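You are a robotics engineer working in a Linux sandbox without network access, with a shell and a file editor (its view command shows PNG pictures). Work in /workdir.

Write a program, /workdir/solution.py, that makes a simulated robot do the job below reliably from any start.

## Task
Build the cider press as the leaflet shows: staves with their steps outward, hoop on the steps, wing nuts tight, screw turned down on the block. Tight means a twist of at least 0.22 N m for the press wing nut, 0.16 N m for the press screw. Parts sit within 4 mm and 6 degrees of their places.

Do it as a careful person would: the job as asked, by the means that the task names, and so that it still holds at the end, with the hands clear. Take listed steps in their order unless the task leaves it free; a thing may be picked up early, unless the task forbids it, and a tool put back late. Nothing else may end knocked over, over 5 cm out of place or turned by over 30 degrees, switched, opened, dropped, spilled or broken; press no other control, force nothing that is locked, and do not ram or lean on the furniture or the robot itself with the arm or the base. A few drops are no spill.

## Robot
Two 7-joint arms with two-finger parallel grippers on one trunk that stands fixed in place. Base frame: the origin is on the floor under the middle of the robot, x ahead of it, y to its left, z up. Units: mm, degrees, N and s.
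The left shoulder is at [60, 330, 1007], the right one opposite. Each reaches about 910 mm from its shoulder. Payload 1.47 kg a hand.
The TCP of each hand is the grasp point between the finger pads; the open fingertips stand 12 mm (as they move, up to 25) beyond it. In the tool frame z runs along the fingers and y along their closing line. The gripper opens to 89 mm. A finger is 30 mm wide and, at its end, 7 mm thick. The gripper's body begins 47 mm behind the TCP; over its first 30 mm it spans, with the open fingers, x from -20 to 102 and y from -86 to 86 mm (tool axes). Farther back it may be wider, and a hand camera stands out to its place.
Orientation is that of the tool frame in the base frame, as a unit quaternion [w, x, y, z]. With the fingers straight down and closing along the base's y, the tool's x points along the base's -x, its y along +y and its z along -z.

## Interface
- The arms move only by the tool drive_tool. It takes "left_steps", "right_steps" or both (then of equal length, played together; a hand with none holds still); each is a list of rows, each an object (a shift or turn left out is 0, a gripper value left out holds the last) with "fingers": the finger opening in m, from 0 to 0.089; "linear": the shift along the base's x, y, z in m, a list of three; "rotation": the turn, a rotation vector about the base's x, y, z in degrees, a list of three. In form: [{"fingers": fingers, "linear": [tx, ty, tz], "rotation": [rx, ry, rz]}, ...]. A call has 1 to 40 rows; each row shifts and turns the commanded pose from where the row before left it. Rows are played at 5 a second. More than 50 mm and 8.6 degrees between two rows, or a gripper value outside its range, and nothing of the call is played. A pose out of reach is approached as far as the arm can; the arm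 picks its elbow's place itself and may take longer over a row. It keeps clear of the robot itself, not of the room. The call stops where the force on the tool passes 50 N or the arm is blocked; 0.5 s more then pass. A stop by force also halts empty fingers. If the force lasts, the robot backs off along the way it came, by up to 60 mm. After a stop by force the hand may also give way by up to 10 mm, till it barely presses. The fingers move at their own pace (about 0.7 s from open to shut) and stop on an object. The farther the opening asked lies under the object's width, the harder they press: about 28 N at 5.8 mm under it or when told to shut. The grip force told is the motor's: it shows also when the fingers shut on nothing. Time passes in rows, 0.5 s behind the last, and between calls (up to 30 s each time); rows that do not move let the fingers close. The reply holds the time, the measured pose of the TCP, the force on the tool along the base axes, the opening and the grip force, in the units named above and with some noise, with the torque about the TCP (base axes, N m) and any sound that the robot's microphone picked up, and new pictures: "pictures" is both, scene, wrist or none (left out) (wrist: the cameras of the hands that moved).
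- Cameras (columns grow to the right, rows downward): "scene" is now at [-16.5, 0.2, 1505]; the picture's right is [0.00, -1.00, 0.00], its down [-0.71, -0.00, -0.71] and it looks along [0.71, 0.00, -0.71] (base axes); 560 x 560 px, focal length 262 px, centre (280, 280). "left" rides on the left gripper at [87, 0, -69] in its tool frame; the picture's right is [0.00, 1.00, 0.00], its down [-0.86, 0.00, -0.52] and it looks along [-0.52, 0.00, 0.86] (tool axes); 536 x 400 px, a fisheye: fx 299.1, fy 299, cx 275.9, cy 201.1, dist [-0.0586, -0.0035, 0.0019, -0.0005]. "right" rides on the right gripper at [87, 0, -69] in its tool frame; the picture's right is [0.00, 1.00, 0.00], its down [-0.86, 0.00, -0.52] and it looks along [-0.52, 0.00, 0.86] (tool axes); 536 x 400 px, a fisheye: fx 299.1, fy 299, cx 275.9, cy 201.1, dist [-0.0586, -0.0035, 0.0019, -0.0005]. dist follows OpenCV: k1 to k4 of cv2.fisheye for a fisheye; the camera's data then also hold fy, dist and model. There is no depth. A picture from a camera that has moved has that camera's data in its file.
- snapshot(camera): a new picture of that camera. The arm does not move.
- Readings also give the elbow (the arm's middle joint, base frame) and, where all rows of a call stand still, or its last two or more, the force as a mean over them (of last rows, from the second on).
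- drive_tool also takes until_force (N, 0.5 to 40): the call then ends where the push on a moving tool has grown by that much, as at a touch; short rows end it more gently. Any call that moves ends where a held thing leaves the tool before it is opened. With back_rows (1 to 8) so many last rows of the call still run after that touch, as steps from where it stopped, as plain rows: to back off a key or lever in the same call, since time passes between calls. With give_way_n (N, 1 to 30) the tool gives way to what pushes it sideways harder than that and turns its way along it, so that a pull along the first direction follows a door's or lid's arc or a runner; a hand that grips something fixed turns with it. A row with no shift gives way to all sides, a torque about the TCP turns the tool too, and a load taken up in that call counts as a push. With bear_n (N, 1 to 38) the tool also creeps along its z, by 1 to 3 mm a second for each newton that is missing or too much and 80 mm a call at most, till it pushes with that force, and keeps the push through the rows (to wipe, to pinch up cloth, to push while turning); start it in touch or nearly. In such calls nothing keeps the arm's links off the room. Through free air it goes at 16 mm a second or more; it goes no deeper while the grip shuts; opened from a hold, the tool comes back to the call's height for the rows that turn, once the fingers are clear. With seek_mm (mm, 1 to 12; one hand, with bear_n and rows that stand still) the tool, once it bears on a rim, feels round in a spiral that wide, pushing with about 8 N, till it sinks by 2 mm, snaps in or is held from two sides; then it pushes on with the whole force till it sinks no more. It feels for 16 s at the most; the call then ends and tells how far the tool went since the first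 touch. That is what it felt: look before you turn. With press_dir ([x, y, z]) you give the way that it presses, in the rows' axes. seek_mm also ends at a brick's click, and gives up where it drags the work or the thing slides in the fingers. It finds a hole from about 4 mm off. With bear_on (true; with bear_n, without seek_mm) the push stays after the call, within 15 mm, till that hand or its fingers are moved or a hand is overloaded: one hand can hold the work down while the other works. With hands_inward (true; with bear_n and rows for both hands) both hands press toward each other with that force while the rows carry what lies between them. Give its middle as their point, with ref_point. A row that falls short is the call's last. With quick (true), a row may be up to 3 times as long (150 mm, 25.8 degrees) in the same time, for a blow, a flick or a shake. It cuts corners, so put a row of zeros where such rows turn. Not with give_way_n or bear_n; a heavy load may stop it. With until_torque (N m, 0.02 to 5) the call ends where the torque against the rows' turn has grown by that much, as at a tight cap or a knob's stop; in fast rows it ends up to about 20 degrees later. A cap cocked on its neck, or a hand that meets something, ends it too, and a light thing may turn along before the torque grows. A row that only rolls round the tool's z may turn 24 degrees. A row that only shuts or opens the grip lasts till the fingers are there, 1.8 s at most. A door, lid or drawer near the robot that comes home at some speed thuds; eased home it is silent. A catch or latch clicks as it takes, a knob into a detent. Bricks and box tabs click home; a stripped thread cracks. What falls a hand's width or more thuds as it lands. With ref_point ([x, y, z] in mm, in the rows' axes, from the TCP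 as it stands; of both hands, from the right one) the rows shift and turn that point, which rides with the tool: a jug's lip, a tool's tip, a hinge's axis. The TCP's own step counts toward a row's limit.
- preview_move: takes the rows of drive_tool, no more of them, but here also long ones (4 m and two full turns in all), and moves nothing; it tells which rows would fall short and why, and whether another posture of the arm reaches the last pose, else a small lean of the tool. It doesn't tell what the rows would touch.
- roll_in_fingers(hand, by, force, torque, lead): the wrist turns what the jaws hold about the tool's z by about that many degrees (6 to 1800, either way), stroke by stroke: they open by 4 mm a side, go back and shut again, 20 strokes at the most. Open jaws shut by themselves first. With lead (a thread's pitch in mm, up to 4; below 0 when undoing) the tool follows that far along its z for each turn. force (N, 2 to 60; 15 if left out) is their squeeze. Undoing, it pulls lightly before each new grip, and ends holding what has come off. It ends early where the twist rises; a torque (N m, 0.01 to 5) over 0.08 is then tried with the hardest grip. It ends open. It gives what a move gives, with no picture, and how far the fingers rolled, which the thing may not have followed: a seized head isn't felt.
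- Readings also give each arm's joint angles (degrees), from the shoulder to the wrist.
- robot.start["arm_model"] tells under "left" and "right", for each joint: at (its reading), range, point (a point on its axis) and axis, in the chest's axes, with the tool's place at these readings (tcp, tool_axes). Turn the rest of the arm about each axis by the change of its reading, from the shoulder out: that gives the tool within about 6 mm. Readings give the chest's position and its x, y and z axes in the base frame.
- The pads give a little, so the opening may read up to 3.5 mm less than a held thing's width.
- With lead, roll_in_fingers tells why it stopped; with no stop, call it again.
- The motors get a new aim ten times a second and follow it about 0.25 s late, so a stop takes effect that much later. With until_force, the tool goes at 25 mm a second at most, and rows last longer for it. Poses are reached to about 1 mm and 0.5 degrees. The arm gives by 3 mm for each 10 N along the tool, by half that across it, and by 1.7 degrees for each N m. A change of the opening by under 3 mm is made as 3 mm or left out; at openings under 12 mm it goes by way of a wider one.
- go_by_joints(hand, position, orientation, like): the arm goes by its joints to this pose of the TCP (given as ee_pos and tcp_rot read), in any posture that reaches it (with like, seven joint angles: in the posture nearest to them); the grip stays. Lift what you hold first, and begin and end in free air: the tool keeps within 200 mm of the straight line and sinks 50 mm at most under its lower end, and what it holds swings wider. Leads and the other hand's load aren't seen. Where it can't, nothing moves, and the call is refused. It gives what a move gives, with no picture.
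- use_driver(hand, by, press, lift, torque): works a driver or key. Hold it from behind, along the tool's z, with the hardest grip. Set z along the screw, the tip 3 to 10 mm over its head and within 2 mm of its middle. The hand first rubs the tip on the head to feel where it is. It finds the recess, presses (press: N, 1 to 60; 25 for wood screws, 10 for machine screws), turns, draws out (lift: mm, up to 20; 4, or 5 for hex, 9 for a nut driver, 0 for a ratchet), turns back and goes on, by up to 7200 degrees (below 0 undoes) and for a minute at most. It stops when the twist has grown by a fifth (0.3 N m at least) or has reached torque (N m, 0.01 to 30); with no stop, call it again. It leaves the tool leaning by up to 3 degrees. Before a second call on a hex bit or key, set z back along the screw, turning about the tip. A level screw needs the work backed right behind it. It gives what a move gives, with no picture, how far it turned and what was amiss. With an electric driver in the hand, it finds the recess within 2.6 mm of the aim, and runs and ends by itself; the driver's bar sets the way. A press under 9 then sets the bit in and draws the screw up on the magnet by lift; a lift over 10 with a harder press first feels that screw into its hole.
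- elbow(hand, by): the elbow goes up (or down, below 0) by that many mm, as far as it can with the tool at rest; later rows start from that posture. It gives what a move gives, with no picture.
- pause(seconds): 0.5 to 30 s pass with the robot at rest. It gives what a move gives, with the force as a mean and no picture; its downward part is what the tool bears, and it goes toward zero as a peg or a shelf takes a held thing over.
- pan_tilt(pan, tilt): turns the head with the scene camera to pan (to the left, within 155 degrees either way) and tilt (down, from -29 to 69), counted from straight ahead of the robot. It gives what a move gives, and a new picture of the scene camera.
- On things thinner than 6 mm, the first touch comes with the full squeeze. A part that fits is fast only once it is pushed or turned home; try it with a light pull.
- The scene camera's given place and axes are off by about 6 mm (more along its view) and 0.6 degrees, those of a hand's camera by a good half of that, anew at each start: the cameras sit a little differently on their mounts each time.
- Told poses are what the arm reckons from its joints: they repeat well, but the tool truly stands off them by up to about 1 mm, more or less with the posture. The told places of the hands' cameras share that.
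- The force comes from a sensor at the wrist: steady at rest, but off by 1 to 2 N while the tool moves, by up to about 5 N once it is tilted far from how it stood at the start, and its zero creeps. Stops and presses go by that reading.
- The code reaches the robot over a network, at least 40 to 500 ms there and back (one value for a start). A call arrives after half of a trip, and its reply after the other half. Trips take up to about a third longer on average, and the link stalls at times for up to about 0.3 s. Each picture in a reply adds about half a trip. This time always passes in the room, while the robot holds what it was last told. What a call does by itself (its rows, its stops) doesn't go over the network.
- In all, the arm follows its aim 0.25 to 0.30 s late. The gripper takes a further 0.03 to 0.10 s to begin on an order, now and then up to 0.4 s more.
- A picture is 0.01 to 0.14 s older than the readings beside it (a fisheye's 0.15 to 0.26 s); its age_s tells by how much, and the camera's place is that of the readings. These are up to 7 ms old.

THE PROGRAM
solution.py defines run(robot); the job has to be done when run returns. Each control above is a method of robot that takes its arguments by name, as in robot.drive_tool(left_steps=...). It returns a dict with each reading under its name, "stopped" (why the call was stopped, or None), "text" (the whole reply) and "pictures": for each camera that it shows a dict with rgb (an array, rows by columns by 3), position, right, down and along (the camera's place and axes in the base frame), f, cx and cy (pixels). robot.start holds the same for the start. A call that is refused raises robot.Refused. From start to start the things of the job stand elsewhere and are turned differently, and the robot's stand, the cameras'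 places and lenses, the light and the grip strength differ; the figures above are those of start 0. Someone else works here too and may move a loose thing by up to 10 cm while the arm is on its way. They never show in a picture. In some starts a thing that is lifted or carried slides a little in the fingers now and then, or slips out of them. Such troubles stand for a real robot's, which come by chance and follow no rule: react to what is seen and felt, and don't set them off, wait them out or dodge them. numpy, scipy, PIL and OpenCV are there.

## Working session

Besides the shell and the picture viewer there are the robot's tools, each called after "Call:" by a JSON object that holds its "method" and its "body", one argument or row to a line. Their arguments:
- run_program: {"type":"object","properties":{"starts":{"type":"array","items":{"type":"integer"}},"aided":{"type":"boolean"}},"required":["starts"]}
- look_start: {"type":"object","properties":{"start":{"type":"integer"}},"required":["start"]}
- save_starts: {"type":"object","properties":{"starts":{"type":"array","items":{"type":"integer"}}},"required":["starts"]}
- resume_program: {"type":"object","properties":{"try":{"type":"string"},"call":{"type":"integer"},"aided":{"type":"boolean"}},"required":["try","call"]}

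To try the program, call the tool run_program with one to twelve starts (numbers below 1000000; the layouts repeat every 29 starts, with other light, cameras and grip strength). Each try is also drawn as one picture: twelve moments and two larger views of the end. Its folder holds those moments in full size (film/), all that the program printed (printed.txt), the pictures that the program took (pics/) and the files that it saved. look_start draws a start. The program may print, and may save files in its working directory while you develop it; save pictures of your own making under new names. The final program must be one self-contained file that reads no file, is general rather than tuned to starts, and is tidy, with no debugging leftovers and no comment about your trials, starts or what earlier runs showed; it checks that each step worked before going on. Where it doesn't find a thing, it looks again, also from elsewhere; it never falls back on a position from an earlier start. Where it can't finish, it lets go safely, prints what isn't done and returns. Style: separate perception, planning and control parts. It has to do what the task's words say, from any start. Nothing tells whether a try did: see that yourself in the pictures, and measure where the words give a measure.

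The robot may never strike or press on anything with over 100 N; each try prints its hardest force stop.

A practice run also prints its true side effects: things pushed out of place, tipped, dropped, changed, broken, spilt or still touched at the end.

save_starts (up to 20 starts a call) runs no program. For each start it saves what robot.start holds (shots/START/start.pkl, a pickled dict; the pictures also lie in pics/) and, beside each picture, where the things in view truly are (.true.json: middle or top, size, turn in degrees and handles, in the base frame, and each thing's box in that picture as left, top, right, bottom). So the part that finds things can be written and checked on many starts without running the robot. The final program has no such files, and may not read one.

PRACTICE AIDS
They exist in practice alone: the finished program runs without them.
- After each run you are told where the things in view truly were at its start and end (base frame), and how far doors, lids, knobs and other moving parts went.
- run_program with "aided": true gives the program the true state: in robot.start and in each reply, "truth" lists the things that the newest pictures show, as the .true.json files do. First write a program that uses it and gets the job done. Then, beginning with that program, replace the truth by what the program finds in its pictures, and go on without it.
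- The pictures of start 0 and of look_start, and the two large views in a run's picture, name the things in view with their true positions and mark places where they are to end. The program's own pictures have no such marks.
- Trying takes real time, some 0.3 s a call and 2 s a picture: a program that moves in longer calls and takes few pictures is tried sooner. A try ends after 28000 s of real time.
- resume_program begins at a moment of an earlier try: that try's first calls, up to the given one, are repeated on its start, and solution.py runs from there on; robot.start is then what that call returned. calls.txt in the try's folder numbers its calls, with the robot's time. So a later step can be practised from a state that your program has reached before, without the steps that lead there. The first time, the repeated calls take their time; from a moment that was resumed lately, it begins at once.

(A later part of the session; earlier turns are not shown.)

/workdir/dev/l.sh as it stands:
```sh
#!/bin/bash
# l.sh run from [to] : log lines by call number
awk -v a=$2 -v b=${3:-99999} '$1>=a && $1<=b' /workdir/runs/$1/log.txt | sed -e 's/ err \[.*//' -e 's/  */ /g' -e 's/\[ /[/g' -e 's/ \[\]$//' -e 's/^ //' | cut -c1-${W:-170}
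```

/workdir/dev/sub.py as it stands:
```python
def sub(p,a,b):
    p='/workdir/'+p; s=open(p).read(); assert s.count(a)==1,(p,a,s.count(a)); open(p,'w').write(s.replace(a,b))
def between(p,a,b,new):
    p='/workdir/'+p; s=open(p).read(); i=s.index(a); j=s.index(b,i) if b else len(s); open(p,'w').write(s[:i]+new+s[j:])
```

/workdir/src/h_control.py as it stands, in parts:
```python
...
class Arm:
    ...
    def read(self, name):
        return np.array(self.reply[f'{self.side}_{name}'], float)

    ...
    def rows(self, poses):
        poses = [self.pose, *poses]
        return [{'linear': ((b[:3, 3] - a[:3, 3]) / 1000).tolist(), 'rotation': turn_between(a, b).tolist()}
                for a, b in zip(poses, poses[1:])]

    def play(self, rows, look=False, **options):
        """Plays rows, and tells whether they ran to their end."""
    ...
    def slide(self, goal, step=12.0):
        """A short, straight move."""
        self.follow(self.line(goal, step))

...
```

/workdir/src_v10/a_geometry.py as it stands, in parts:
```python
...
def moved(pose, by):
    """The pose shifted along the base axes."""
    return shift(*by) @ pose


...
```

```bash
cd /workdir; grep -n "keep_centred" -n src/*.py
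```

```text
src/k_fork.py:108:    def keep_centred(self):
src/k_fork.py:120:            self.keep_centred()
```

```bash
cd /workdir; cat src/k_fork.py
```

```text
# ======================================================================================
# Control: turning nuts and the screw home
# ======================================================================================

class Thread:
    """A part that is turned home with the two fingers as a fork round its wings or bar.

    run: how far it goes down from its seat; tight: the twist that the task asks for, N m.
    The fork's tips stand `level` over the part's underside, `gap` apart, and leave the part's way
    for the stroke back by opening to `wide` and rising by `hop`.
    """

    def __init__(self, pitch, run, tight, level, gap, wide, hop, tilt, ahead):
        self.pitch, self.run, self.tight = pitch, run, tight
        self.level, self.gap, self.wide, self.hop, self.tilt, self.ahead = level, gap, wide, hop, tilt, ahead


THREADS = {NUT: Thread(pitch=1.5, run=9, tight=0.22, level=9.5, gap=21, wide=52, hop=0, tilt=16, ahead=1),
           SCREW: Thread(pitch=2.5, run=14, tight=0.16, level=84, gap=29, wide=89, hop=21, tilt=26, ahead=4)}


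class Fork:
    """Turns one part that sits at the start of its thread, half a turn at a stroke."""
    FIRST, LAST = -80.0, 100.0      # the roll of the hand at the ends of a stroke
    CLEAR = 40.0                    # so far up the fork is free of the part

    def __init__(self, rig, thing, place):
        self.rig, self.thing, self.thread = rig, thing, THREADS[thing.shape]
        self.axis, self.end = place[:3, 3] * (1, 1, 0), place[2, 3] - self.thread.run
        self.arm = rig.arms['left' if self.axis[1] > rig.bench.press.pose[1, 3] + 50 else 'right']
        self.direction = bearing(self.arm.side, self.axis)

    @property
    def level(self):
        return self.thing.pose[2, 3]

    def pose(self, roll, rise=0.0):
        thread = self.thread
        height = max(self.level, self.end) + thread.level + rise
        point = self.axis + height * UP + thread.ahead * toward(self.direction)
        return moved(aimed(self.direction, thread.tilt) @ spin(z=roll) @ shift(z=-fingertip(thread.gap)), point)

    @property
    def roll(self):
        return 10 + wrap(heading(inverse(self.pose(10)) @ self.arm.pose))

    def roll_to(self, stop, step, **options):
        """Rolls the hand, and tells whether it got there; a part that runs on ahead of the fork does not stop it."""
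        for _ in range(8):
            count = int(abs(stop - self.roll) / step) + 1
            turn = self.arm.pose[:3, 2] * (stop - self.roll) / count
            if self.arm.play([{'rotation': turn.tolist()}] * count, **options):
                return True
            if 'left the tool' not in self.arm.reply['stopped']:
                break
        return False

    def twist(self):
        """The torque on the tool about the thread."""
        self.arm.rest()
        lever = (self.arm.pose[:3, 3] - self.axis) / 1000
        return self.arm.read('wrist_torque')[2] + np.cross(lever, self.arm.read('contact_force'))[2]

    def sight(self):
        """Looks how the part is turned, and whether it is about as far down as the strokes should have brought it."""
        picture, thing = self.arm.look(), self.thing
        guesses = [shift(*self.axis[:2], level) @ spin(z=turn) for turn in range(0, 180, 20)
                   for level in np.linspace(self.end, self.end + self.thread.run, 3)]
        blockers = self.rig.bench.blockers(thing)
        seen = max((Sighting([picture], thing.shape, guess, (0.5, 0.5, 1.5, 0.1, 0.1, 6), blockers)
                    for guess in guesses), key=lambda seen: seen.quality)
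        if seen.quality < SURE and not seen.sharp:
            raise Trouble(f'the {KINDS[thing.shape].name} is not on its thread')
        level = np.clip(max(self.level, self.end), seen.pose[2, 3] - 3, seen.pose[2, 3] + 3)
        thing.pose = shift(*self.axis[:2], level) @ spin(z=heading(seen.pose))

    def stroke(self, idle):
        """Turns the part as far as the wrist goes; tells whether it ran freely."""
        start = self.roll
        for _ in range(3):
            free = self.roll_to(self.LAST, 7, until_torque=0.12)
            if free or self.twist() - idle > 0.07:
                break
        turn = self.roll - start
        self.thing.pose = self.thing.pose @ shift(z=-turn / 360 * self.thread.pitch) @ spin(z=-turn)
        return free

    def run_down(self):
        """Strokes till the part no longer runs freely; gives the twist reading of the idle hand."""
        arm, thread = self.arm, self.thread
        for _ in range(int(2 * thread.run / thread.pitch) + 8):
            arm.slide(self.pose(self.roll), 8)
            arm.set_fingers(thread.gap)
            idle = self.twist()
            if not self.stroke(idle):
                break
            self.release(thread.hop)
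            self.roll_to(self.FIRST, 23)
        return idle

    def release(self, rise):
        self.arm.set_fingers(self.thread.wide)
        if rise:
            self.arm.slide(self.pose(self.roll, rise), 8)

    def keep_centred(self):
        """Brings the hand back, which drifts off the thread's axis in many short moves."""
        drift = (self.arm.pose - self.pose(self.roll))[:3, 3] * (1, 1, 0)
        if np.linalg.norm(drift) > 2.5:
            self.arm.slide(moved(self.arm.pose, -0.7 * drift))

    def tighten(self, idle):
        """Turns on in small steps to well over the twist asked for; gives the twist that was reached."""
        most = self.twist()
        for _ in range(30):
            if most - idle > 2.2 * self.thread.tight or self.roll > self.LAST + 35:
                break
            self.keep_centred()
            if not self.roll_to(self.roll + 2, 3) or abs(self.arm.opening - self.thread.gap) > 12:
                break
            most = max(most, self.twist())
        self.roll_to(self.roll - 10, 3)
        self.release(self.thread.hop)
        return most - self.twist()

    def screw_home(self):
        """Tells whether the part ended tight and all the way down."""
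        self.rig.go(self.arm, self.pose(10, self.CLEAR), self.thread.wide)
        self.sight()
        self.rig.go(self.arm, self.pose(10 + wrap(self.direction - heading(self.thing.pose) - 10, 180), self.CLEAR))
        twist = self.tighten(self.run_down())
        self.roll_to(10, 23)
        self.release(self.CLEAR)
        self.sight()
        return twist > 1.6 * self.thread.tight and self.level < self.end + 3
```

```bash
cd /workdir; cat src/h_control.py
```

```text
# ======================================================================================
# Control: the arms
# ======================================================================================

HOME_JOINTS = [0, -10, 0, 90, 0, 100, 0]
SLIDE = 12.0        # so far a load may have slid down in the fingers unseen


class Dropped(Trouble):
    """The held thing left the fingers."""


class NoWay(Trouble):
    """There is no free way to a pose."""


class Arm:
    def __init__(self, robot, side):
        self.robot, self.side = robot, side
        self.sign = 1 if side == 'left' else -1
        self.home = shift(480, 400 * self.sign, 1100) @ aimed(0, 20)
        self.mount, self.camera_places = Mount(), []
        self.load = self.grip = None        # the thing in the fingers, and how it was taken
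        self.held = self.taken = None       # its pose in the tool frame: as last seen, and as last known for sure
        self.note(robot.start)

    def note(self, reply):
        self.reply = reply
        w, x, y, z = self.read('tcp_rot')
        self.pose = shift(*self.read('ee_pos'))
        self.pose[:3, :3] = Rotation.from_quat([x, y, z, w]).as_matrix()
        if self.load:
            self.load.pose = self.pose @ self.held

    def call(self, control, **arguments):
        try:
            return getattr(self.robot, control)(**arguments)
        except self.robot.Refused as refusal:
            raise Trouble(f'the robot refused {control}: {refusal}') from refusal

    def read(self, name):
        return np.array(self.reply[f'{self.side}_{name}'], float)

    @property
    def opening(self):
        return float(self.read('grip_width'))

    @property
    def state(self):
        return state_of(self.side, self.pose, self.sign * self.read('joint angles')[6])

    @property
    def is_home(self):
        return np.linalg.norm(self.pose[:3, 3] - self.home[:3, 3]) < 10

    def body(self):
        """The hand with its load and the room for that to slide, in the tool frame."""
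        hand = whole_hand(round(self.opening))
        if not self.load:
            return hand
        slid = moved(self.held, -SLIDE * self.pose[2, :3])
        return Shape(*hand.pieces, *self.load.shape.placed(self.held), *self.load.shape.placed(slid))

    def rows(self, poses):
        poses = [self.pose, *poses]
        return [{'linear': ((b[:3, 3] - a[:3, 3]) / 1000).tolist(), 'rotation': turn_between(a, b).tolist()}
                for a, b in zip(poses, poses[1:])]

    def play(self, rows, look=False, **options):
        """Plays rows, and tells whether they ran to their end."""
        for k in range(0, len(rows), 40):
            wish = {'pictures': 'wrist'} if look and k + 40 >= len(rows) else {}
            self.note(self.call('drive_tool', **{f'{self.side}_steps': rows[k:k + 40]}, **wish, **options))
            stopped = self.reply['stopped'] or ''
            if self.load and ('left the tool' in stopped or self.opening < min(self.grip.width / 3, 2)):
                raise Dropped(f'the {KINDS[self.load.shape].name} slipped out of the fingers')
            if stopped:
                return False
        return True

    def reaches(self, poses):
        try:
            return 'every row is in reach' in self.call('preview_move', **{f'{self.side}_steps': self.rows(poses)})
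        except Trouble:
            return False

    def follow(self, poses):
        """Moves through free air."""
        if not self.play(self.rows(poses)):
            raise Trouble(f'the {self.side} arm was held up on its way')
        goal = poses[-1]
        if np.linalg.norm(self.pose[:3, 3] - goal[:3, 3]) > 6 or np.linalg.norm(turn_between(self.pose, goal)) > 3:
            raise Trouble(f'the {self.side} arm fell short')

    def line(self, goal, step):
        count = int(max(np.linalg.norm(goal[:3, 3] - self.pose[:3, 3]) / step,
                        np.linalg.norm(turn_between(self.pose, goal)) / min(step / 2, 8))) + 1
        return [blend(self.pose, goal, (k + 1) / count) for k in range(count)]

    def slide(self, goal, step=12.0):
        """A short, straight move."""
        self.follow(self.line(goal, step))

    def feel(self, goal, force=5.0, step=4.0):
        """A slow, straight move that ends at a touch; tells whether the way was free."""
        return self.play(self.rows(self.line(goal, step)), until_force=force)

    def raised(self, most):
        """The pose drawn up by so much, or by less where the arm cannot stretch that far."""
        poses = [withdrawn(self.pose, rise) if not self.load else moved(self.pose, rise * UP)
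                 for rise in np.linspace(most, most / 2, 4)]
        return next((pose for pose in poses if stretch(self.side, pose) < FULL_STRETCH), poses[-1])

    def set_fingers(self, opening):
        self.play([{'fingers': min(opening, FULL_OPENING) / 1000}])

    def rest(self):
        """Stands still for a moment, which gives steady readings of force and torque."""
        self.play([{}] * 2)

    def go_home(self):
        """Takes up the home pose, if possible by the joints, which also gives the elbow its best place."""
        x, y, z, w = Rotation.from_matrix(self.home[:3, :3]).as_quat().tolist()
        try:
            self.note(self.call('go_by_joints', hand=self.side, position=self.home[:3, 3].tolist(),
                                orientation=[w, x, y, z], like=HOME_JOINTS))
        except Trouble:
            self.slide(self.home, 45)

    def look(self):
        """A picture by the hand's camera, taken at rest."""
        self.play([{}] * 2, look=True)
        picture = Picture(self.reply['pictures'][self.side], self.mount, self.opening)
        if self.mount.table is None:
            self.camera_places.append(inverse(self.pose) @ picture.told)
            places = np.array(self.camera_places)
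            self.mount.told = shift(*places[:, :3, 3].mean(0))
            self.mount.told[:3, :3] = Rotation.from_matrix(places[:, :3, :3]).mean().as_matrix()
        self.pose = picture.tool
        return picture


class Rig:
    """Both arms and the bench that they share; one arm waits at home while the other works."""

    def __init__(self, robot):
        self.arms = {side: Arm(robot, side) for side in SHOULDERS}
        self.bench = None
        self.dice = np.random.default_rng(0)

    def route(self, arm, goal):
        """Takes a hand and its load to a pose by a free way; a load keeps back from the table's edge."""
        for limit in ((WELL_IN, 0.7), (WELL_IN, 0), (560, 0), (480, 0)) if arm.load else ((520, 0), (450, 0), (400, 0)):
            router = Router(self.bench, arm.side, arm.body(), [arm.load], arm.state, state_of(arm.side, goal), *limit)
            way = router.way(self.dice)
            if way and arm.reaches(waypoints(way)):
                return arm.follow(router.poses(way))
        raise NoWay(f'the {arm.side} arm has no free way')

    def go(self, arm, goal, opening=None):
        """The same with the other arm parked; the fingers take their opening first, if there is room for that."""
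        self.park(but=arm)
        if opening is None or abs(opening - arm.opening) < 2:
            self.route(arm, goal)
        elif self.bench.fine_room(whole_hand(round(opening)), arm.pose) > 4:
            arm.set_fingers(opening)
            self.route(arm, goal)
        else:
            self.route(arm, goal)
            arm.set_fingers(opening)

    def park(self, but=None):
        for arm in self.arms.values():
            if arm is not but and not arm.is_home:
                self.route(arm, arm.home)
                arm.go_home()
```

```bash
cd /workdir; ls runs | tail -8; ls runs/034_start34; sed -n 515,535p runs/034_start34/calls.txt | cut -c1-330
```

```text
032_start47
032_start48
032_start58
032_start71
033_start41
033_start47
034_start34
034_start41
calls.txt
film
film.png
hang.txt
log.txt
pics
printed.txt
solution.py
state0042.pkl
state0067.pkl
state0096.pkl
state0130.pkl
state0156.pkl
state0186.pkl
state0213.pkl
state0314.pkl
state0356.pkl
state0385.pkl
state0412.pkl
state0435.pkl
state0527.pkl
state0569.pkl
state0601.pkl
state0639.pkl
state0677.pkl
state0702.pkl
state0821.pkl
515 1049.1 s drive_tool
516 1050.3 s drive_tool
517 1054.8 s drive_tool
518 1056.0 s drive_tool
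519 1057.4 s drive_tool
520 1058.2 s drive_tool
521 1059.8 s drive_tool
522 1061.3 s drive_tool
523 1062.9 s drive_tool
524 1063.9 s drive_tool
525 1065.1 s drive_tool
526 1066.3 s drive_tool
527 1067.3 s drive_tool
528 1069.3 s drive_tool
529 1071.3 s drive_tool
530 1071.6 s preview_move
531 1075.4 s drive_tool
532 1076.6 s drive_tool
533 1077.0 s preview_move
534 1078.7 s drive_tool
535 1079.9 s drive_tool
```

```bash
cd /workdir; cat runs/034_start34/printed.txt | tail -20; dev/l.sh 034_start34 517 530 2>&1 | cut -c1-300 | head -50
```

```text
the press is built
['17:left arm was held up on its wa', '18:right arm fell short', '18:right arm was held up on its w']
517 1055 > r [738.1 -113.9 997.7] F [0.1, -0.5, -0.6] M [0.08, 0.01, 0.04] w 23.5 ['stopped in rd): the torque grew by the amount asked; the co']
518 1056 twist 0.03 roll 39
519 1057 > r [735.9 -112.7 995.8] F [-3.9, -0.4, -0.3] M [-0.1, 0.12, 0.31] w 20.9 ['stopped in r): the torque grew by the amount asked; the com']
520 1058 > r [737.5 -113.3 996.2] F [-1.0, -0.3, -0.5] M [-0.01, 0.0, 0.11] w 22.3 ['stopped in r): the held thing left the tool; the commanded ']
520 1058 twist 0.11 roll 51
521 1060 > r [734.5 -110.1 995. ] F [-3.8, -0.9, -0.5] M [-0.14, 0.13, 0.41] w 22.9 ['stopped in r): the held thing left the tool; the commanded ']
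522 1061 > r [731.3 -106.6 993.2] F [-8.8, 0.2, -0.6] M [0.02, 0.07, 0.16] w 22.9 ['stopped in r): the held thing left the tool; the commanded ']
523 1063 > r [730.7 -103.5 994. ] F [-4.4, -0.5, 1.0] M [0.06, 0.01, 0.05] w 22.9 ['stopped in r): the held thing left the tool; the commanded ']
524 1064 > r [730.7 -103.3 994.1] F [-0.2, 0.7, -0.6] M [0.06, -0.04, 0.05] w 22.9 ['stopped in r): the torque grew by the amount asked; the com']
525 1065 twist 0.08 roll 90
525 1065 idle 0.04 roll 90
526 1066 > r [730.7 -103.3 994.1] F [-0.2, -0.2, -0.6] M [0.06, 0.03, 0.08] w 22.9
526 1066 twist 0.08 roll 90
527 1067 > r [730.9 -103.6 994.2] F [-14.7, 4.3, 1.3] M [0.12, 0.12, 0.06] w 22.9
527 1067 !! tighten Trouble('the right arm fell short')
527 1067 !! screw_home Trouble('the right arm fell short')
527 1067 !! TROUBLE Trouble('the right arm fell short')
527 1067 == review real 688
528 1069 > r [730. -104.8 1000.6] F [-0.3, -0.3, 2.7] M [0.05, 0.17, 0.12] w 22.3 ['stopped in r): the force on the tool changed by as much as ']
```

```bash
cd /workdir; cat src/l_job.py
```

```text
# ======================================================================================
# Control: the job
# ======================================================================================

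MOST_TRIES = 14     # moves and looks round that may go by without a step getting done
SETBACKS = (Trouble, ValueError, IndexError, np.linalg.LinAlgError)     # a fit fails where a picture shows too little


class Step:
    def __init__(self, shape, place):
        self.shape, self.place, self.kind = shape, place, KINDS[shape]
        self.seats = [Seat(place @ spin(z=turn), self.kind.entry) for turn in self.kind.turns]
        self.thing, self.tight = None, False

    @property
    def done(self):
        return self.thing is not None and (self.tight or self.shape not in THREADS)

    def seated(self, pose):
        """The exact pose of a part that is seen in this step's place, or None; it cannot be lower than its seat."""
        off = inverse(self.place) @ pose
        turn, sunk = heading(off), 0.0
        if self.shape in THREADS:
            sunk = np.clip(off[2, 3], -THREADS[self.shape].run, 2)
        elif self.shape.period > ROUND:
            turn -= wrap(turn, self.shape.period)
        exact = shift(z=sunk) @ spin(z=turn)
        x, y, z = carry(off, self.shape.middle) - carry(exact, self.shape.middle)
        apart = np.linalg.norm([x, y, z if z > 0 else z / 2.5])
        return self.place @ exact if apart < 3.2 and np.linalg.norm(turn_between(exact, off)) < 5.7 else None

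    def update(self, bench):
        """Notes whether the part has left its place, or one has come to it."""
        if self.thing and not self.thing.fitted:
            self.thing, self.tight = None, False
        for thing in bench.loose(self.shape):
            pose = None if self.thing else self.seated(thing.pose)
            if pose is not None:
                self.thing, thing.pose, thing.fitted = thing, pose, True


class Job:
    def __init__(self, robot):
        self.rig = Rig(robot)
        self.lookout = Lookout(self.rig)
        self.handler, self.steps = None, []

    def begin(self, scatter):
        self.lookout.survey(scatter)
        self.handler = Handler(self.rig)
        self.steps = [Step(shape, self.rig.bench.press.pose @ place) for shape, place in LEAFLET_STEPS]

    def choose(self, step):
        """The best move toward a step; what has fallen onto the press comes first."""
        def seats_for(things):
            others = [thing for thing in bench.things if thing in things or thing not in strays]
            free = bench.apart(carry(step.place, step.shape.skin()), others, 2) > 1
            return step.seats if free and things[0].shape is step.shape else []

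        bench, strays = self.rig.bench, self.rig.bench.strays()
        parts = [thing for thing in bench.loose(step.shape) if thing not in strays]
        for things in [[thing] for thing in strays] + ([parts] if parts and seats_for(parts) else []):
            for move in Mover(bench, KINDS[things[0].shape]).plans(things, seats_for(things)):
                if self.handler.can_make(move):
                    return move
        for thing in parts:
            thing.doubtful = not thing.holder
        raise Trouble(f'no {step.kind.name} can be brought to its place')

    def advance(self, step):
        if step.thing:
            step.tight = Fork(self.rig, step.thing, step.place).screw_home()
            return
        self.rig.bench.ground()
        move = self.choose(step)
        self.handler.make(move)
        step.update(self.rig.bench)
        if isinstance(move, Push):
            raise Trouble(f'the {move.kind.name} had to be pushed out into the open')
        if move.seat in step.seats and not step.thing:
            move.thing.mishaps[move.side, move.grip] += 1
            raise Trouble(f'the {step.kind.name} does not sit in its place')

    def free_hands(self):
        for arm in self.rig.arms.values():
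            if arm.load:
                self.handler.put_away(arm)
            elif not arm.is_home and arm.pose[2, 3] < arm.home[2, 3] - 40:
                arm.feel(arm.raised(APPROACH), 15)

    def review(self, scatter):
        self.free_hands()
        self.lookout.review(scatter)
        for step in self.steps:
            step.update(self.rig.bench)

    def note(self, trouble):
        print(f'setback: {trouble}')
        for arm in self.rig.arms.values():
            if arm.load and isinstance(trouble, Dropped):
                self.rig.bench.lose([arm.load])
                arm.load = None

    def work(self):
        """Does the steps in order. After a setback, when the staves stand and at the end it looks everything over."""
        unsure, tries, most_done = False, 0, 0
        while tries < MOST_TRIES:
            left = [step for step in self.steps if not step.done]
            try:
                if not self.steps:
                    self.begin(15 * min(tries, 2))
                elif unsure:
                    self.review(15 * min(tries, 4))
                    unsure = False
                elif left:
                    self.advance(left[0])
                    unsure = left[0].done and (len(left) == 1 or left[1].shape is HOOP)
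                else:
                    return
            except SETBACKS as trouble:
                self.note(trouble)
                unsure = bool(self.steps)
            done = sum(step.done for step in self.steps)
            tries, most_done = (0, done) if done > most_done else (tries + 1, most_done)

    def finish(self):
        """Leaves the hands empty and clear, and tells what is not done."""
        for last in (False, False, True) if self.steps else ():
            try:
                for arm in self.rig.arms.values():
                    if arm.load:
                        self.handler.abandon(arm) if last else self.handler.put_away(arm)
                self.rig.park()
            except SETBACKS as trouble:
                self.note(trouble)
        left = [step.kind.name for step in self.steps if not step.done] if self.steps else ['everything']
        print('not done: ' + ', '.join(left) if left else 'the press is built')


def run(robot):
    job = Job(robot)
    try:
        job.work()
    finally:
        job.finish()
```

```bash
cd /workdir; cp -r src src_v11_pre; python3 - <<'EOF'
exec(open('dev/sub.py').read())
sub('src/k_fork.py', """            self.arm.slide(moved(self.arm.pose, -0.7 * drift))
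""", """            self.arm.play(self.arm.rows([moved(self.arm.pose, -0.7 * drift)]))
""")
sub('src/k_fork.py', """            if 'left the tool' not in self.arm.reply['stopped']:
                break
""", """            seated = 'until_torque' in options and self.arm.read('wrist_torque')[2] > 0.3
            if seated or 'left the tool' not in self.arm.reply['stopped']:
                break
""")
EOF
cat build.py; cat dev/g.sh; dev/g.sh 034_start41 "twist|idle|TROUBLE|!!" | tail -40
```

```text
#!/usr/bin/env python3
"""build.py -> final solution.py;   build.py dbg ["last=5,drop={step:row},only=[steps],state=('run',step)"] -> with the development wrapper"""
import sys,glob,base64,pickle,zlib
s=''.join(open(f).read() for f in sorted(glob.glob('/workdir/src/[a-z]_*.py')))
if len(sys.argv)>1:
    o=eval('dict(%s)'%(sys.argv[2] if len(sys.argv)>2 else ''))
    if 'state' in o:
        raw=open(f'/workdir/runs/{o["state"][0]}/state{o["state"][1]:04d}.pkl','rb').read(); print('resume at call',o['state'][1]); o['state']=base64.b64encode(raw)
    s+=f'\nOPT={o!r}\n'+open('/workdir/dev/dbg.py').read()
else: s=''.join(l for l in s.splitlines(True) if '# DEV' not in l)
open('/workdir/solution.py','w').write(s); compile(s,'solution.py','exec')
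#!/bin/bash
# g.sh run pattern : filtered log
grep -E "${2:-==|!!|take |hunches|pin_down|lose|restore|set_down|put_away|reviewed}" /workdir/runs/$1/log.txt | grep -v 'take ->' | sed -e 's/  */ /g' -e 's/\[ /[/g' -e 's/^ //' -e 's/array//g' | cut -c1-${W:-170}
416 802 twist -0.02 roll -80 err [0.1 0.7 1.1 -0.1 -0.1 -0. ] F [0.1 0.9 -0.1] q [6. 39. 20. 63. -14. 64. -73.]
422 815 twist -0.02 roll -80 err [0.5 -0. 1.1 0.1 -0.2 0. ] F [0.6 1.6 0.9] q [6. 39. 20. 64. -14. 64. -73.]
428 829 twist -0.02 roll -80 err [0.3 1.9 -0.1 -0.2 -0.1 -0.1] F [-0.3 0.7 0.2] q [6. 39. 19. 63. -14. 64. -73.]
434 842 twist 0.00 roll -80 err [0.4 -0.1 0.8 -0.1 0.1 -0. ] F [2.2 0.6 1.4] q [5. 39. 22. 63. -16. 64. -73.]
440 855 twist -0.04 roll -80 err [0.2 -0.2 0.7 0.1 -0.2 -0. ] F [0.3 1.2 0.4] q [5. 39. 21. 64. -15. 63. -73.]
446 867 twist -0.01 roll -80 err [0.7 -0.1 0.4 -0.1 -0.1 -0. ] F [1.6 1.3 0.7] q [6. 39. 20. 63. -15. 64. -73.]
448 873 twist -0.04 roll 41 err [-0.1 -0.7 -0.4 -0.2 -0.2 -0.1] F [-0.2 1. -0.2] q [18. 37. -0. 65. 0. 62. 41.]
450 875 twist -0.04 roll 52 err [-0.2 0.3 -0.5 -0.2 -0.4 -0.1] F [-0.4 0.7 0. ] q [19. 37. -2. 65. 1. 62. 52.]
452 877 twist 0.02 roll 57 err [-1. 0.4 -0.8 0.2 -0.3 0. ] F [-0.6 2.2 0. ] q [19. 37. -3. 65. 2. 62. 56.]
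452 877 idle -0.01 roll 57
453 878 twist 0.01 roll 58 err [-0.7 0.3 0. 0. -0.3 -0. ] F [0. 1.1 0.1] q [20. 37. -3. 65. 2. 62. 57.]
455 881 twist 0.04 roll 59 err [-1. 0.4 -0.3 0. -0.4 -0. ] F [-1.2 1.4 -0.3] q [20. 37. -3. 65. 2. 62. 58.]
457 884 twist -0.05 roll 62 err [-0.5 -0.1 -0.3 0.2 -0.6 -0. ] F [-0.3 1. -0.1] q [20. 37. -4. 66. 3. 61. 60.]
459 886 twist 0.49 roll 63 err [-1.2 0.6 0.1 0. -0.1 0. ] F [-0.9 0.8 0.4] q [20. 37. -4. 65. 3. 62. 62.]
463 891 twist -0.06 roll 53 err [-0.9 0.2 0. -0. -0.2 -0. ] F [-0.3 0.9 0. ] q [19. 37. -2. 65. 2. 62. 52.]
501 952 twist -0.09 roll -4 err [-0.3 -0.1 0.5 0. -0. -0. ] F [-0.2 1.3 -0.5] q [21. 41. 9. 58. -7. 55. -1.]
508 965 twist -0.08 roll -80 err [0.3 0.2 0.7 0.3 -0.6 0. ] F [2.6 1.9 1. ] q [15. 41. 20. 59. -16. 55. -73.]
515 980 twist -0.06 roll -80 err [-0.2 0.2 0.8 0.1 -0.2 0. ] F [1.9 1.8 1.9] q [16. 41. 18. 59. -15. 55. -73.]
522 995 twist -0.07 roll -80 err [0.1 -0.2 0.7 0.2 -0.4 -0. ] F [1.4 1.9 1.3] q [16. 41. 18. 59. -14. 55. -74.]
529 1009 twist -0.08 roll -80 err [0.5 -0.2 0.7 0.4 -0.3 0.1] F [1.9 1.4 1.6] q [16. 41. 17. 60. -14. 54. -74.]
536 1024 twist -0.07 roll -80 err [0.4 0.6 1.1 0. -0.2 -0. ] F [2.8 2.4 0.6] q [17. 41. 16. 60. -14. 54. -74.]
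543 1039 twist -0.07 roll -80 err [0.8 -0.4 1.5 -0.1 -0.1 -0.1] F [3. 2.3 1. ] q [17. 42. 16. 59. -13. 55. -75.]
550 1054 twist -0.07 roll -80 err [0.5 0.1 1.8 -0.2 0. -0.1] F [2.3 1.9 1.8] q [18. 41. 14. 59. -12. 55. -75.]
557 1069 twist -0.06 roll -80 err [1.2 -0.2 1.6 0.1 0.1 0.1] F [2.4 2.3 1.8] q [18. 41. 14. 59. -12. 54. -75.]
564 1084 twist -0.06 roll -80 err [1.6 -0.7 1.3 0.3 -0.3 0. ] F [3.6 2.7 0.9] q [19. 41. 12. 60. -10. 53. -76.]
571 1098 twist -0.03 roll -80 err [1.1 -0.2 2.5 0.1 -0.3 -0. ] F [4.8 3. 1.1] q [20. 41. 11. 61. -9. 53. -76.]
578 1113 twist -0.07 roll -80 err [1.1 1. 1.9 0.3 -0.4 0.1] F [4.4 3.1 0.7] q [21. 41. 10. 61. -8. 53. -76.]
585 1128 twist -0.08 roll -80 err [1.2 0.6 1.7 0.1 -0. 0. ] F [2.9 2.1 1.1] q [21. 41. 9. 60. -7. 53. -77.]
587 1133 twist -0.10 roll 3 err [1. -0.8 0.6 0.1 -0.2 0. ] F [-0.3 1.3 -0.1] q [29. 40. -4. 61. 4. 52. 1.]
589 1135 twist -0.09 roll 6 err [0.9 -0.8 0.5 0.1 -0.4 -0. ] F [-0.4 1.1 -0.1] q [29. 40. -5. 61. 4. 52. 4.]
591 1137 twist -0.07 roll 13 err [0.6 -0.7 0.2 0.2 0. 0.1] F [-0.2 1.2 -0.4] q [30. 40. -6. 61. 5. 53. 10.]
591 1137 idle -0.08 roll 13
592 1138 twist -0.06 roll 13 err [0.6 -0.7 0.3 0.2 0. 0.1] F [-0.1 1. -0.1] q [30. 40. -6. 61. 5. 53. 10.]
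594 1140 twist -0.07 roll 15 err [0.8 -0.8 0.2 0.4 0. 0.2] F [-0.1 1. 0. ] q [30. 40. -6. 61. 5. 53. 12.]
596 1142 twist -0.01 roll 17 err [0.6 -0.6 0.3 0.2 0.1 0.1] F [-0.8 1.9 0.1] q [30. 41. -6. 61. 6. 53. 14.]
598 1144 twist -0.09 roll 19 err [0.6 -0.7 0.1 0.3 0.1 0.1] F [-0.4 1.2 -0.2] q [30. 41. -7. 61. 6. 53. 16.]
600 1146 twist -0.08 roll 21 err [0.2 -0.6 0.3 0.1 -0.1 0. ] F [-0.3 1.2 -0.4] q [30. 40. -7. 61. 6. 53. 18.]
602 1148 twist 0.03 roll 23 err [0.2 -0.6 0.3 0.4 -0. 0.2] F [-0.3 1. -0.3] q [30. 40. -7. 61. 6. 53. 19.]
604 1151 twist 0.32 roll 25 err [0.1 -0.4 0.6 0.2 0.1 0.1] F [-0.4 0.8 0. ] q [31. 40. -8. 61. 7. 53. 21.]
609 1157 twist -0.07 roll 15 err [-0.4 0.1 20.8 0.1 -0.3 0. ] F [-0.1 1. -0.2] q [30. 40. -6. 58. 5. 56. 13.]
```

```bash
cd /workdir; dev/l.sh 034_start34 405 440 2>&1 | cut -c1-200 | head -70; dev/l.sh 034_start34 590 602 2>&1 | cut -c1-200 | head -40
```

```text
405 834 see NUT 1 d [-1.5 0.3 -1.4 -0.1 -0.4 0. ] s0.40 a0.49 n55
405 834 check_load -> held [-0.5 0. 0.5]
409 840 > r [674.4 -360.9 775. ] F [0.3, 0.0, -0.6] M [-0.02, 0.02, 0.02] w 4.1 ['stopped in r): the force on the tool changed by as much as ']
409 840 lower -> h0.0
411 844 > r [674.5 -360.3 820.1] F [0.3, 0.2, -0.8] M [-0.05, 0.05, 0.01] w 26.1
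412 845 see NUT 1 d [0.2 -0.6 -0. 0. -0. -0.4] s0.64 a0.59 n168
412 845 set_down -> [0.2 -0.6 -0. 0. -0. -0.4]
412 845 == step 18 NUT real 563
413 845 can_make -> True
413 845 take wing nut right [675.2 -360.6 751.6] lean0 to [744.4 -112.2 972.8] e9 h30>15 tilt20>20 w4 drop0 st467/603 real 563
416 849 see NUT 1 d [-0.1 0.1 -0.5 -0. -0. 0.5] s0.65 a0.62 n154
418 853 > r [667.4 -365.1 777.6] F [0.1, -0.4, -0.7] M [0.06, -0.02, 0.03] w 26.1
420 856 > r [667.5 -365. 797.6] F [0.1, -0.5, -1.2] M [0.1, -0.02, 0.03] w 4.1
423 860 see NUT 1 d [-0.8 0.4 0.6 -0.3 0.8 -0.1] s0.37 a0.53 n57
423 860 check_load -> held [-0.8 0. 0.5]
423 860 take -> w 4.1 q [18. 33. -26. 108. 48. 34. -71.]
424 860 carry [682. -352. 783.] [705. -318. 833.] [722. -277. 879.] [750. -184. 968.] [759. -154. 998.] [748. -121. 999.] [744. -112. 1000.]
428 870 see NUT 1 d [-0. 0.4 -0.1 -0.4 0.7 -0.1] s0.64 a0.68 n58
428 870 check_load -> held [-0.8 0. 0.5]
428 870 see PRESS 1 d [0.2 -0.1 0.4 0. 0. -0. ] s0.95 a0.60 n664
432 877 > r [735.9 -114.9 1010.7] F [-0.9, -1.5, -1.7] M [-0.01, -0.03, 0.02] w 4.1
432 877 enter -> True h-1.1
432 877 lower -> h-1.1
434 881 > r [736.7 -114.2 1055.8] F [0.1, -0.1, -0.6] M [0.0, -0.01, 0.02] w 26.1
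435 882 see NUT 1 d [0.4 -0.2 -0.4 -0.2 -0.7 -0.1] s0.80 a0.68 n142
435 882 set_down -> [0.4 -0.2 -0.4 -0.2 -0.7 -0.1]
435 882 == step 18 NUT real 592
439 886 sight level 972.4 > 971.8 (end 963.8) heading 15
590 1183 > r [737.3 -112.2 997.4] F [-1.0, 0.0, 1.1] M [-0.17, 0.07, 0.5] w 22.9 ['stopped in r): the held thing left the tool; the commanded ']
590 1183 twist 0.50 roll 64
591 1185 > r [736.6 -111.4 996.5] F [-2.0, 0.6, -0.4] M [-0.23, 0.08, 0.67] w 22.3 ['stopped in r): the held thing left the tool; the commanded ']
592 1187 > r [736.9 -111.2 996.1] F [-0.8, -0.8, -0.3] M [-0.01, 0.05, 0.13] w 22.9 ['stopped in r): the held thing left the tool; the commanded ']
593 1188 > r [737. -111.3 995.9] F [-1.2, -0.7, -0.2] M [-0.12, 0.06, 0.39] w 22.9 ['stopped in r): the held thing left the tool; the commanded ']
594 1189 > r [736.7 -111. 995.4] F [-0.4, 0.0, -0.4] M [-0.03, 0.03, 0.09] w 22.3 ['stopped in r): the held thing left the tool; the commanded ']
595 1190 > r [736.1 -110.5 995. ] F [-0.7, -0.4, -1.4] M [0.03, 0.06, 0.07] w 22.0 ['stopped in r): the held thing left the tool; the commanded ']
596 1191 > r [736. -110.5 995. ] F [0.1, -0.3, -1.1] M [0.04, 0.04, 0.08] w 22.0
597 1192 > r [736. -110.5 995. ] F [0.2, -0.3, -0.8] M [0.01, 0.06, 0.07] w 22.0
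597 1192 twist 0.07 roll 65
598 1194 > r [736.6 -110.8 994.8] F [-3.1, 1.0, -0.3] M [0.03, 0.1, 0.09] w 22.0
599 1196 > r [737.3 -111.2 994.6] F [0.5, 1.1, -0.3] M [-0.05, -0.05, 0.17] w 23.5
600 1197 > r [737.1 -111. 994.7] F [-1.6, 2.7, -0.4] M [-0.14, 0.04, 0.45] w 22.3
600 1197 twist 0.43 roll 67
601 1199 > r [741.1 -114. 996. ] F [1.1, 0.2, -0.6] M [-0.07, 0.03, 0.41] w 24.9 ['stopped in r): the held thing left the tool; the commanded ']
601 1199 !! tighten Trouble('the right arm was held up on its way')
601 1199 !! screw_home Trouble('the right arm was held up on its way')
601 1199 !! TROUBLE Trouble('the right arm was held up on its way')
601 1199 == review real 776
602 1201 > r [737.6 -116.8 1014.9] F [0.3, -0.2, -0.7] M [0.04, 0.03, 0.02] w 20.9 ['stopped in r): the held thing left the tool; the commanded ']
```

```bash
cd /workdir; ./build.py; wc solution.py; awk 'length>120' solution.py | wc -l; grep -nE "print\(|open\(|DEV|TODO|XXX|trial|earlier|pickle|import |\bstarts?\b.*#|#.*\bstarts?\b|#.*\bruns?\b" solution.py | cut -c1-170; python3 -m pyflakes solution.py 2>&1 | head; head -40 solution.py
```

```text
  2563  15699 129767 solution.py
0
6:import collections
7:import contextlib
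8:import copy
9:import functools
10:import itertools
12:import cv2
13:import numpy as np
14:from scipy.ndimage import distance_transform_edt, gaussian_filter
15:from scipy.spatial import ConvexHull
16:from scipy.spatial.transform import Rotation
2516:        print(f'setback: {trouble}')
2555:        print('not done: ' + ', '.join(left) if left else 'the press is built')
python3.13: No module named pyflakes
"""Build the cider press: staves, hoop, block, crossbeam, collars, wing nuts and screw.

The file has five parts: geometry, the shapes of the parts, perception, planning and control.
Lengths are in mm, angles in degrees, and a pose is a 4 x 4 matrix in the robot's base frame.
"""
import collections
import contextlib
import copy
import functools
import itertools

import cv2
import numpy as np
from scipy.ndimage import distance_transform_edt, gaussian_filter
from scipy.spatial import ConvexHull
from scipy.spatial.transform import Rotation

# ======================================================================================
# Geometry
# ======================================================================================

UP = np.array([0.0, 0.0, 1.0])


def shift(x=0.0, y=0.0, z=0.0):
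    pose = np.eye(4)
    pose[:3, 3] = x, y, z
    return pose


def spin(x=0.0, y=0.0, z=0.0):
    """The turn by a rotation vector in degrees."""
    pose = np.eye(4)
    pose[:3, :3] = cv2.Rodrigues(np.radians([x, y, z], dtype=float))[0]
    return pose


def inverse(pose):
    back = np.eye(4)
    back[:3, :3] = pose[:3, :3].T
```

```bash
cd /workdir; ps -eo pid,ppid,user,etimes,rss,cmd | cut -c1-200 | head -30; ls dev; cat dev/watch* 2>/dev/null
```

```text
  PID  PPID USER     ELAPSED   RSS CMD
    1     0 root       70533 14420 /process_api --firecracker-init --addr 0.0.0.0:2024 --max-ws-buffer-size 32768 --block-local-connections --log-vsock-port 5002 --control-vsock-port 5001 --listen-vso
    2     0 root       70533     0 [kthreadd]
    3     2 root       70533     0 [pool_workqueue_release]
    4     2 root       70533     0 [kworker/R-rcu_gp]
    5     2 root       70533     0 [kworker/R-sync_wq]
    6     2 root       70533     0 [kworker/R-kvfree_rcu_reclaim]
    7     2 root       70533     0 [kworker/R-slub_flushwq]
    8     2 root       70533     0 [kworker/R-netns]
   10     2 root       70533     0 [kworker/0:0H-kblockd]
   13     2 root       70533     0 [kworker/R-mm_percpu_wq]
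   14     2 root       70533     0 [ksoftirqd/0]
   15     2 root       70533     0 [rcu_preempt]
   16     2 root       70533     0 [rcu_exp_par_gp_kthread_worker/0]
   17     2 root       70533     0 [rcu_exp_gp_kthread_worker]
   18     2 root       70533     0 [migration/0]
   19     2 root       70533     0 [kworker/R-vmap_drain]
   20     2 root       70533     0 [kworker/R-vmap_drain_helpers]
   21     2 root       70533     0 [cpuhp/0]
   22     2 root       70533     0 [cpuhp/1]
   23     2 root       70533     0 [migration/1]
   24     2 root       70533     0 [ksoftirqd/1]
   26     2 root       70533     0 [kworker/1:0H-kblockd]
   27     2 root       70533     0 [kdevtmpfs]
   28     2 root       70533     0 [kworker/R-inet_frag_wq]
   29     2 root       70533     0 [rcu_tasks_kthread]
   30     2 root       70533     0 [rcu_tasks_rude_kthread]
   31     2 root       70533     0 [kworker/R-cgroup_pidlist_destroy]
   32     2 root       70533     0 [kauditd]
   33     2 root       70533     0 [pr/ttyS0]
bench0.pkl
bench3.pkl
bench5.pkl
bench8.pkl
cal.pkl
cal004.npy
cam.py
dbg.py
e1.py
e10.py
e11.py
e12.py
e13.py
e2.py
e3.py
e4.py
e5.py
e6.py
e7.py
e8.py
e9.py
g.sh
hp.py
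inhand.pkl
kin.py
l.sh
lib0.py
lib1.py
m.py
meas.py
mont.py
pv.py
rc.py
s.py
sub.py
t1.py
t10.py
t11.py
t12.py
t13.py
t14.py
t15.py
t16.py
t17.py
t18.py
t19.py
t2.py
t20.py
t21.py
t22.py
t3.py
t30.py
t31.py
t32.py
t33.py
t34.py
t35.py
t36.py
t37.py
t38.py
t39.py
t4.py
t40.py
t41.py
t42.py
t43.py
t5.py
t6.py
t7.py
t8.py
t9.py
x1.py
```

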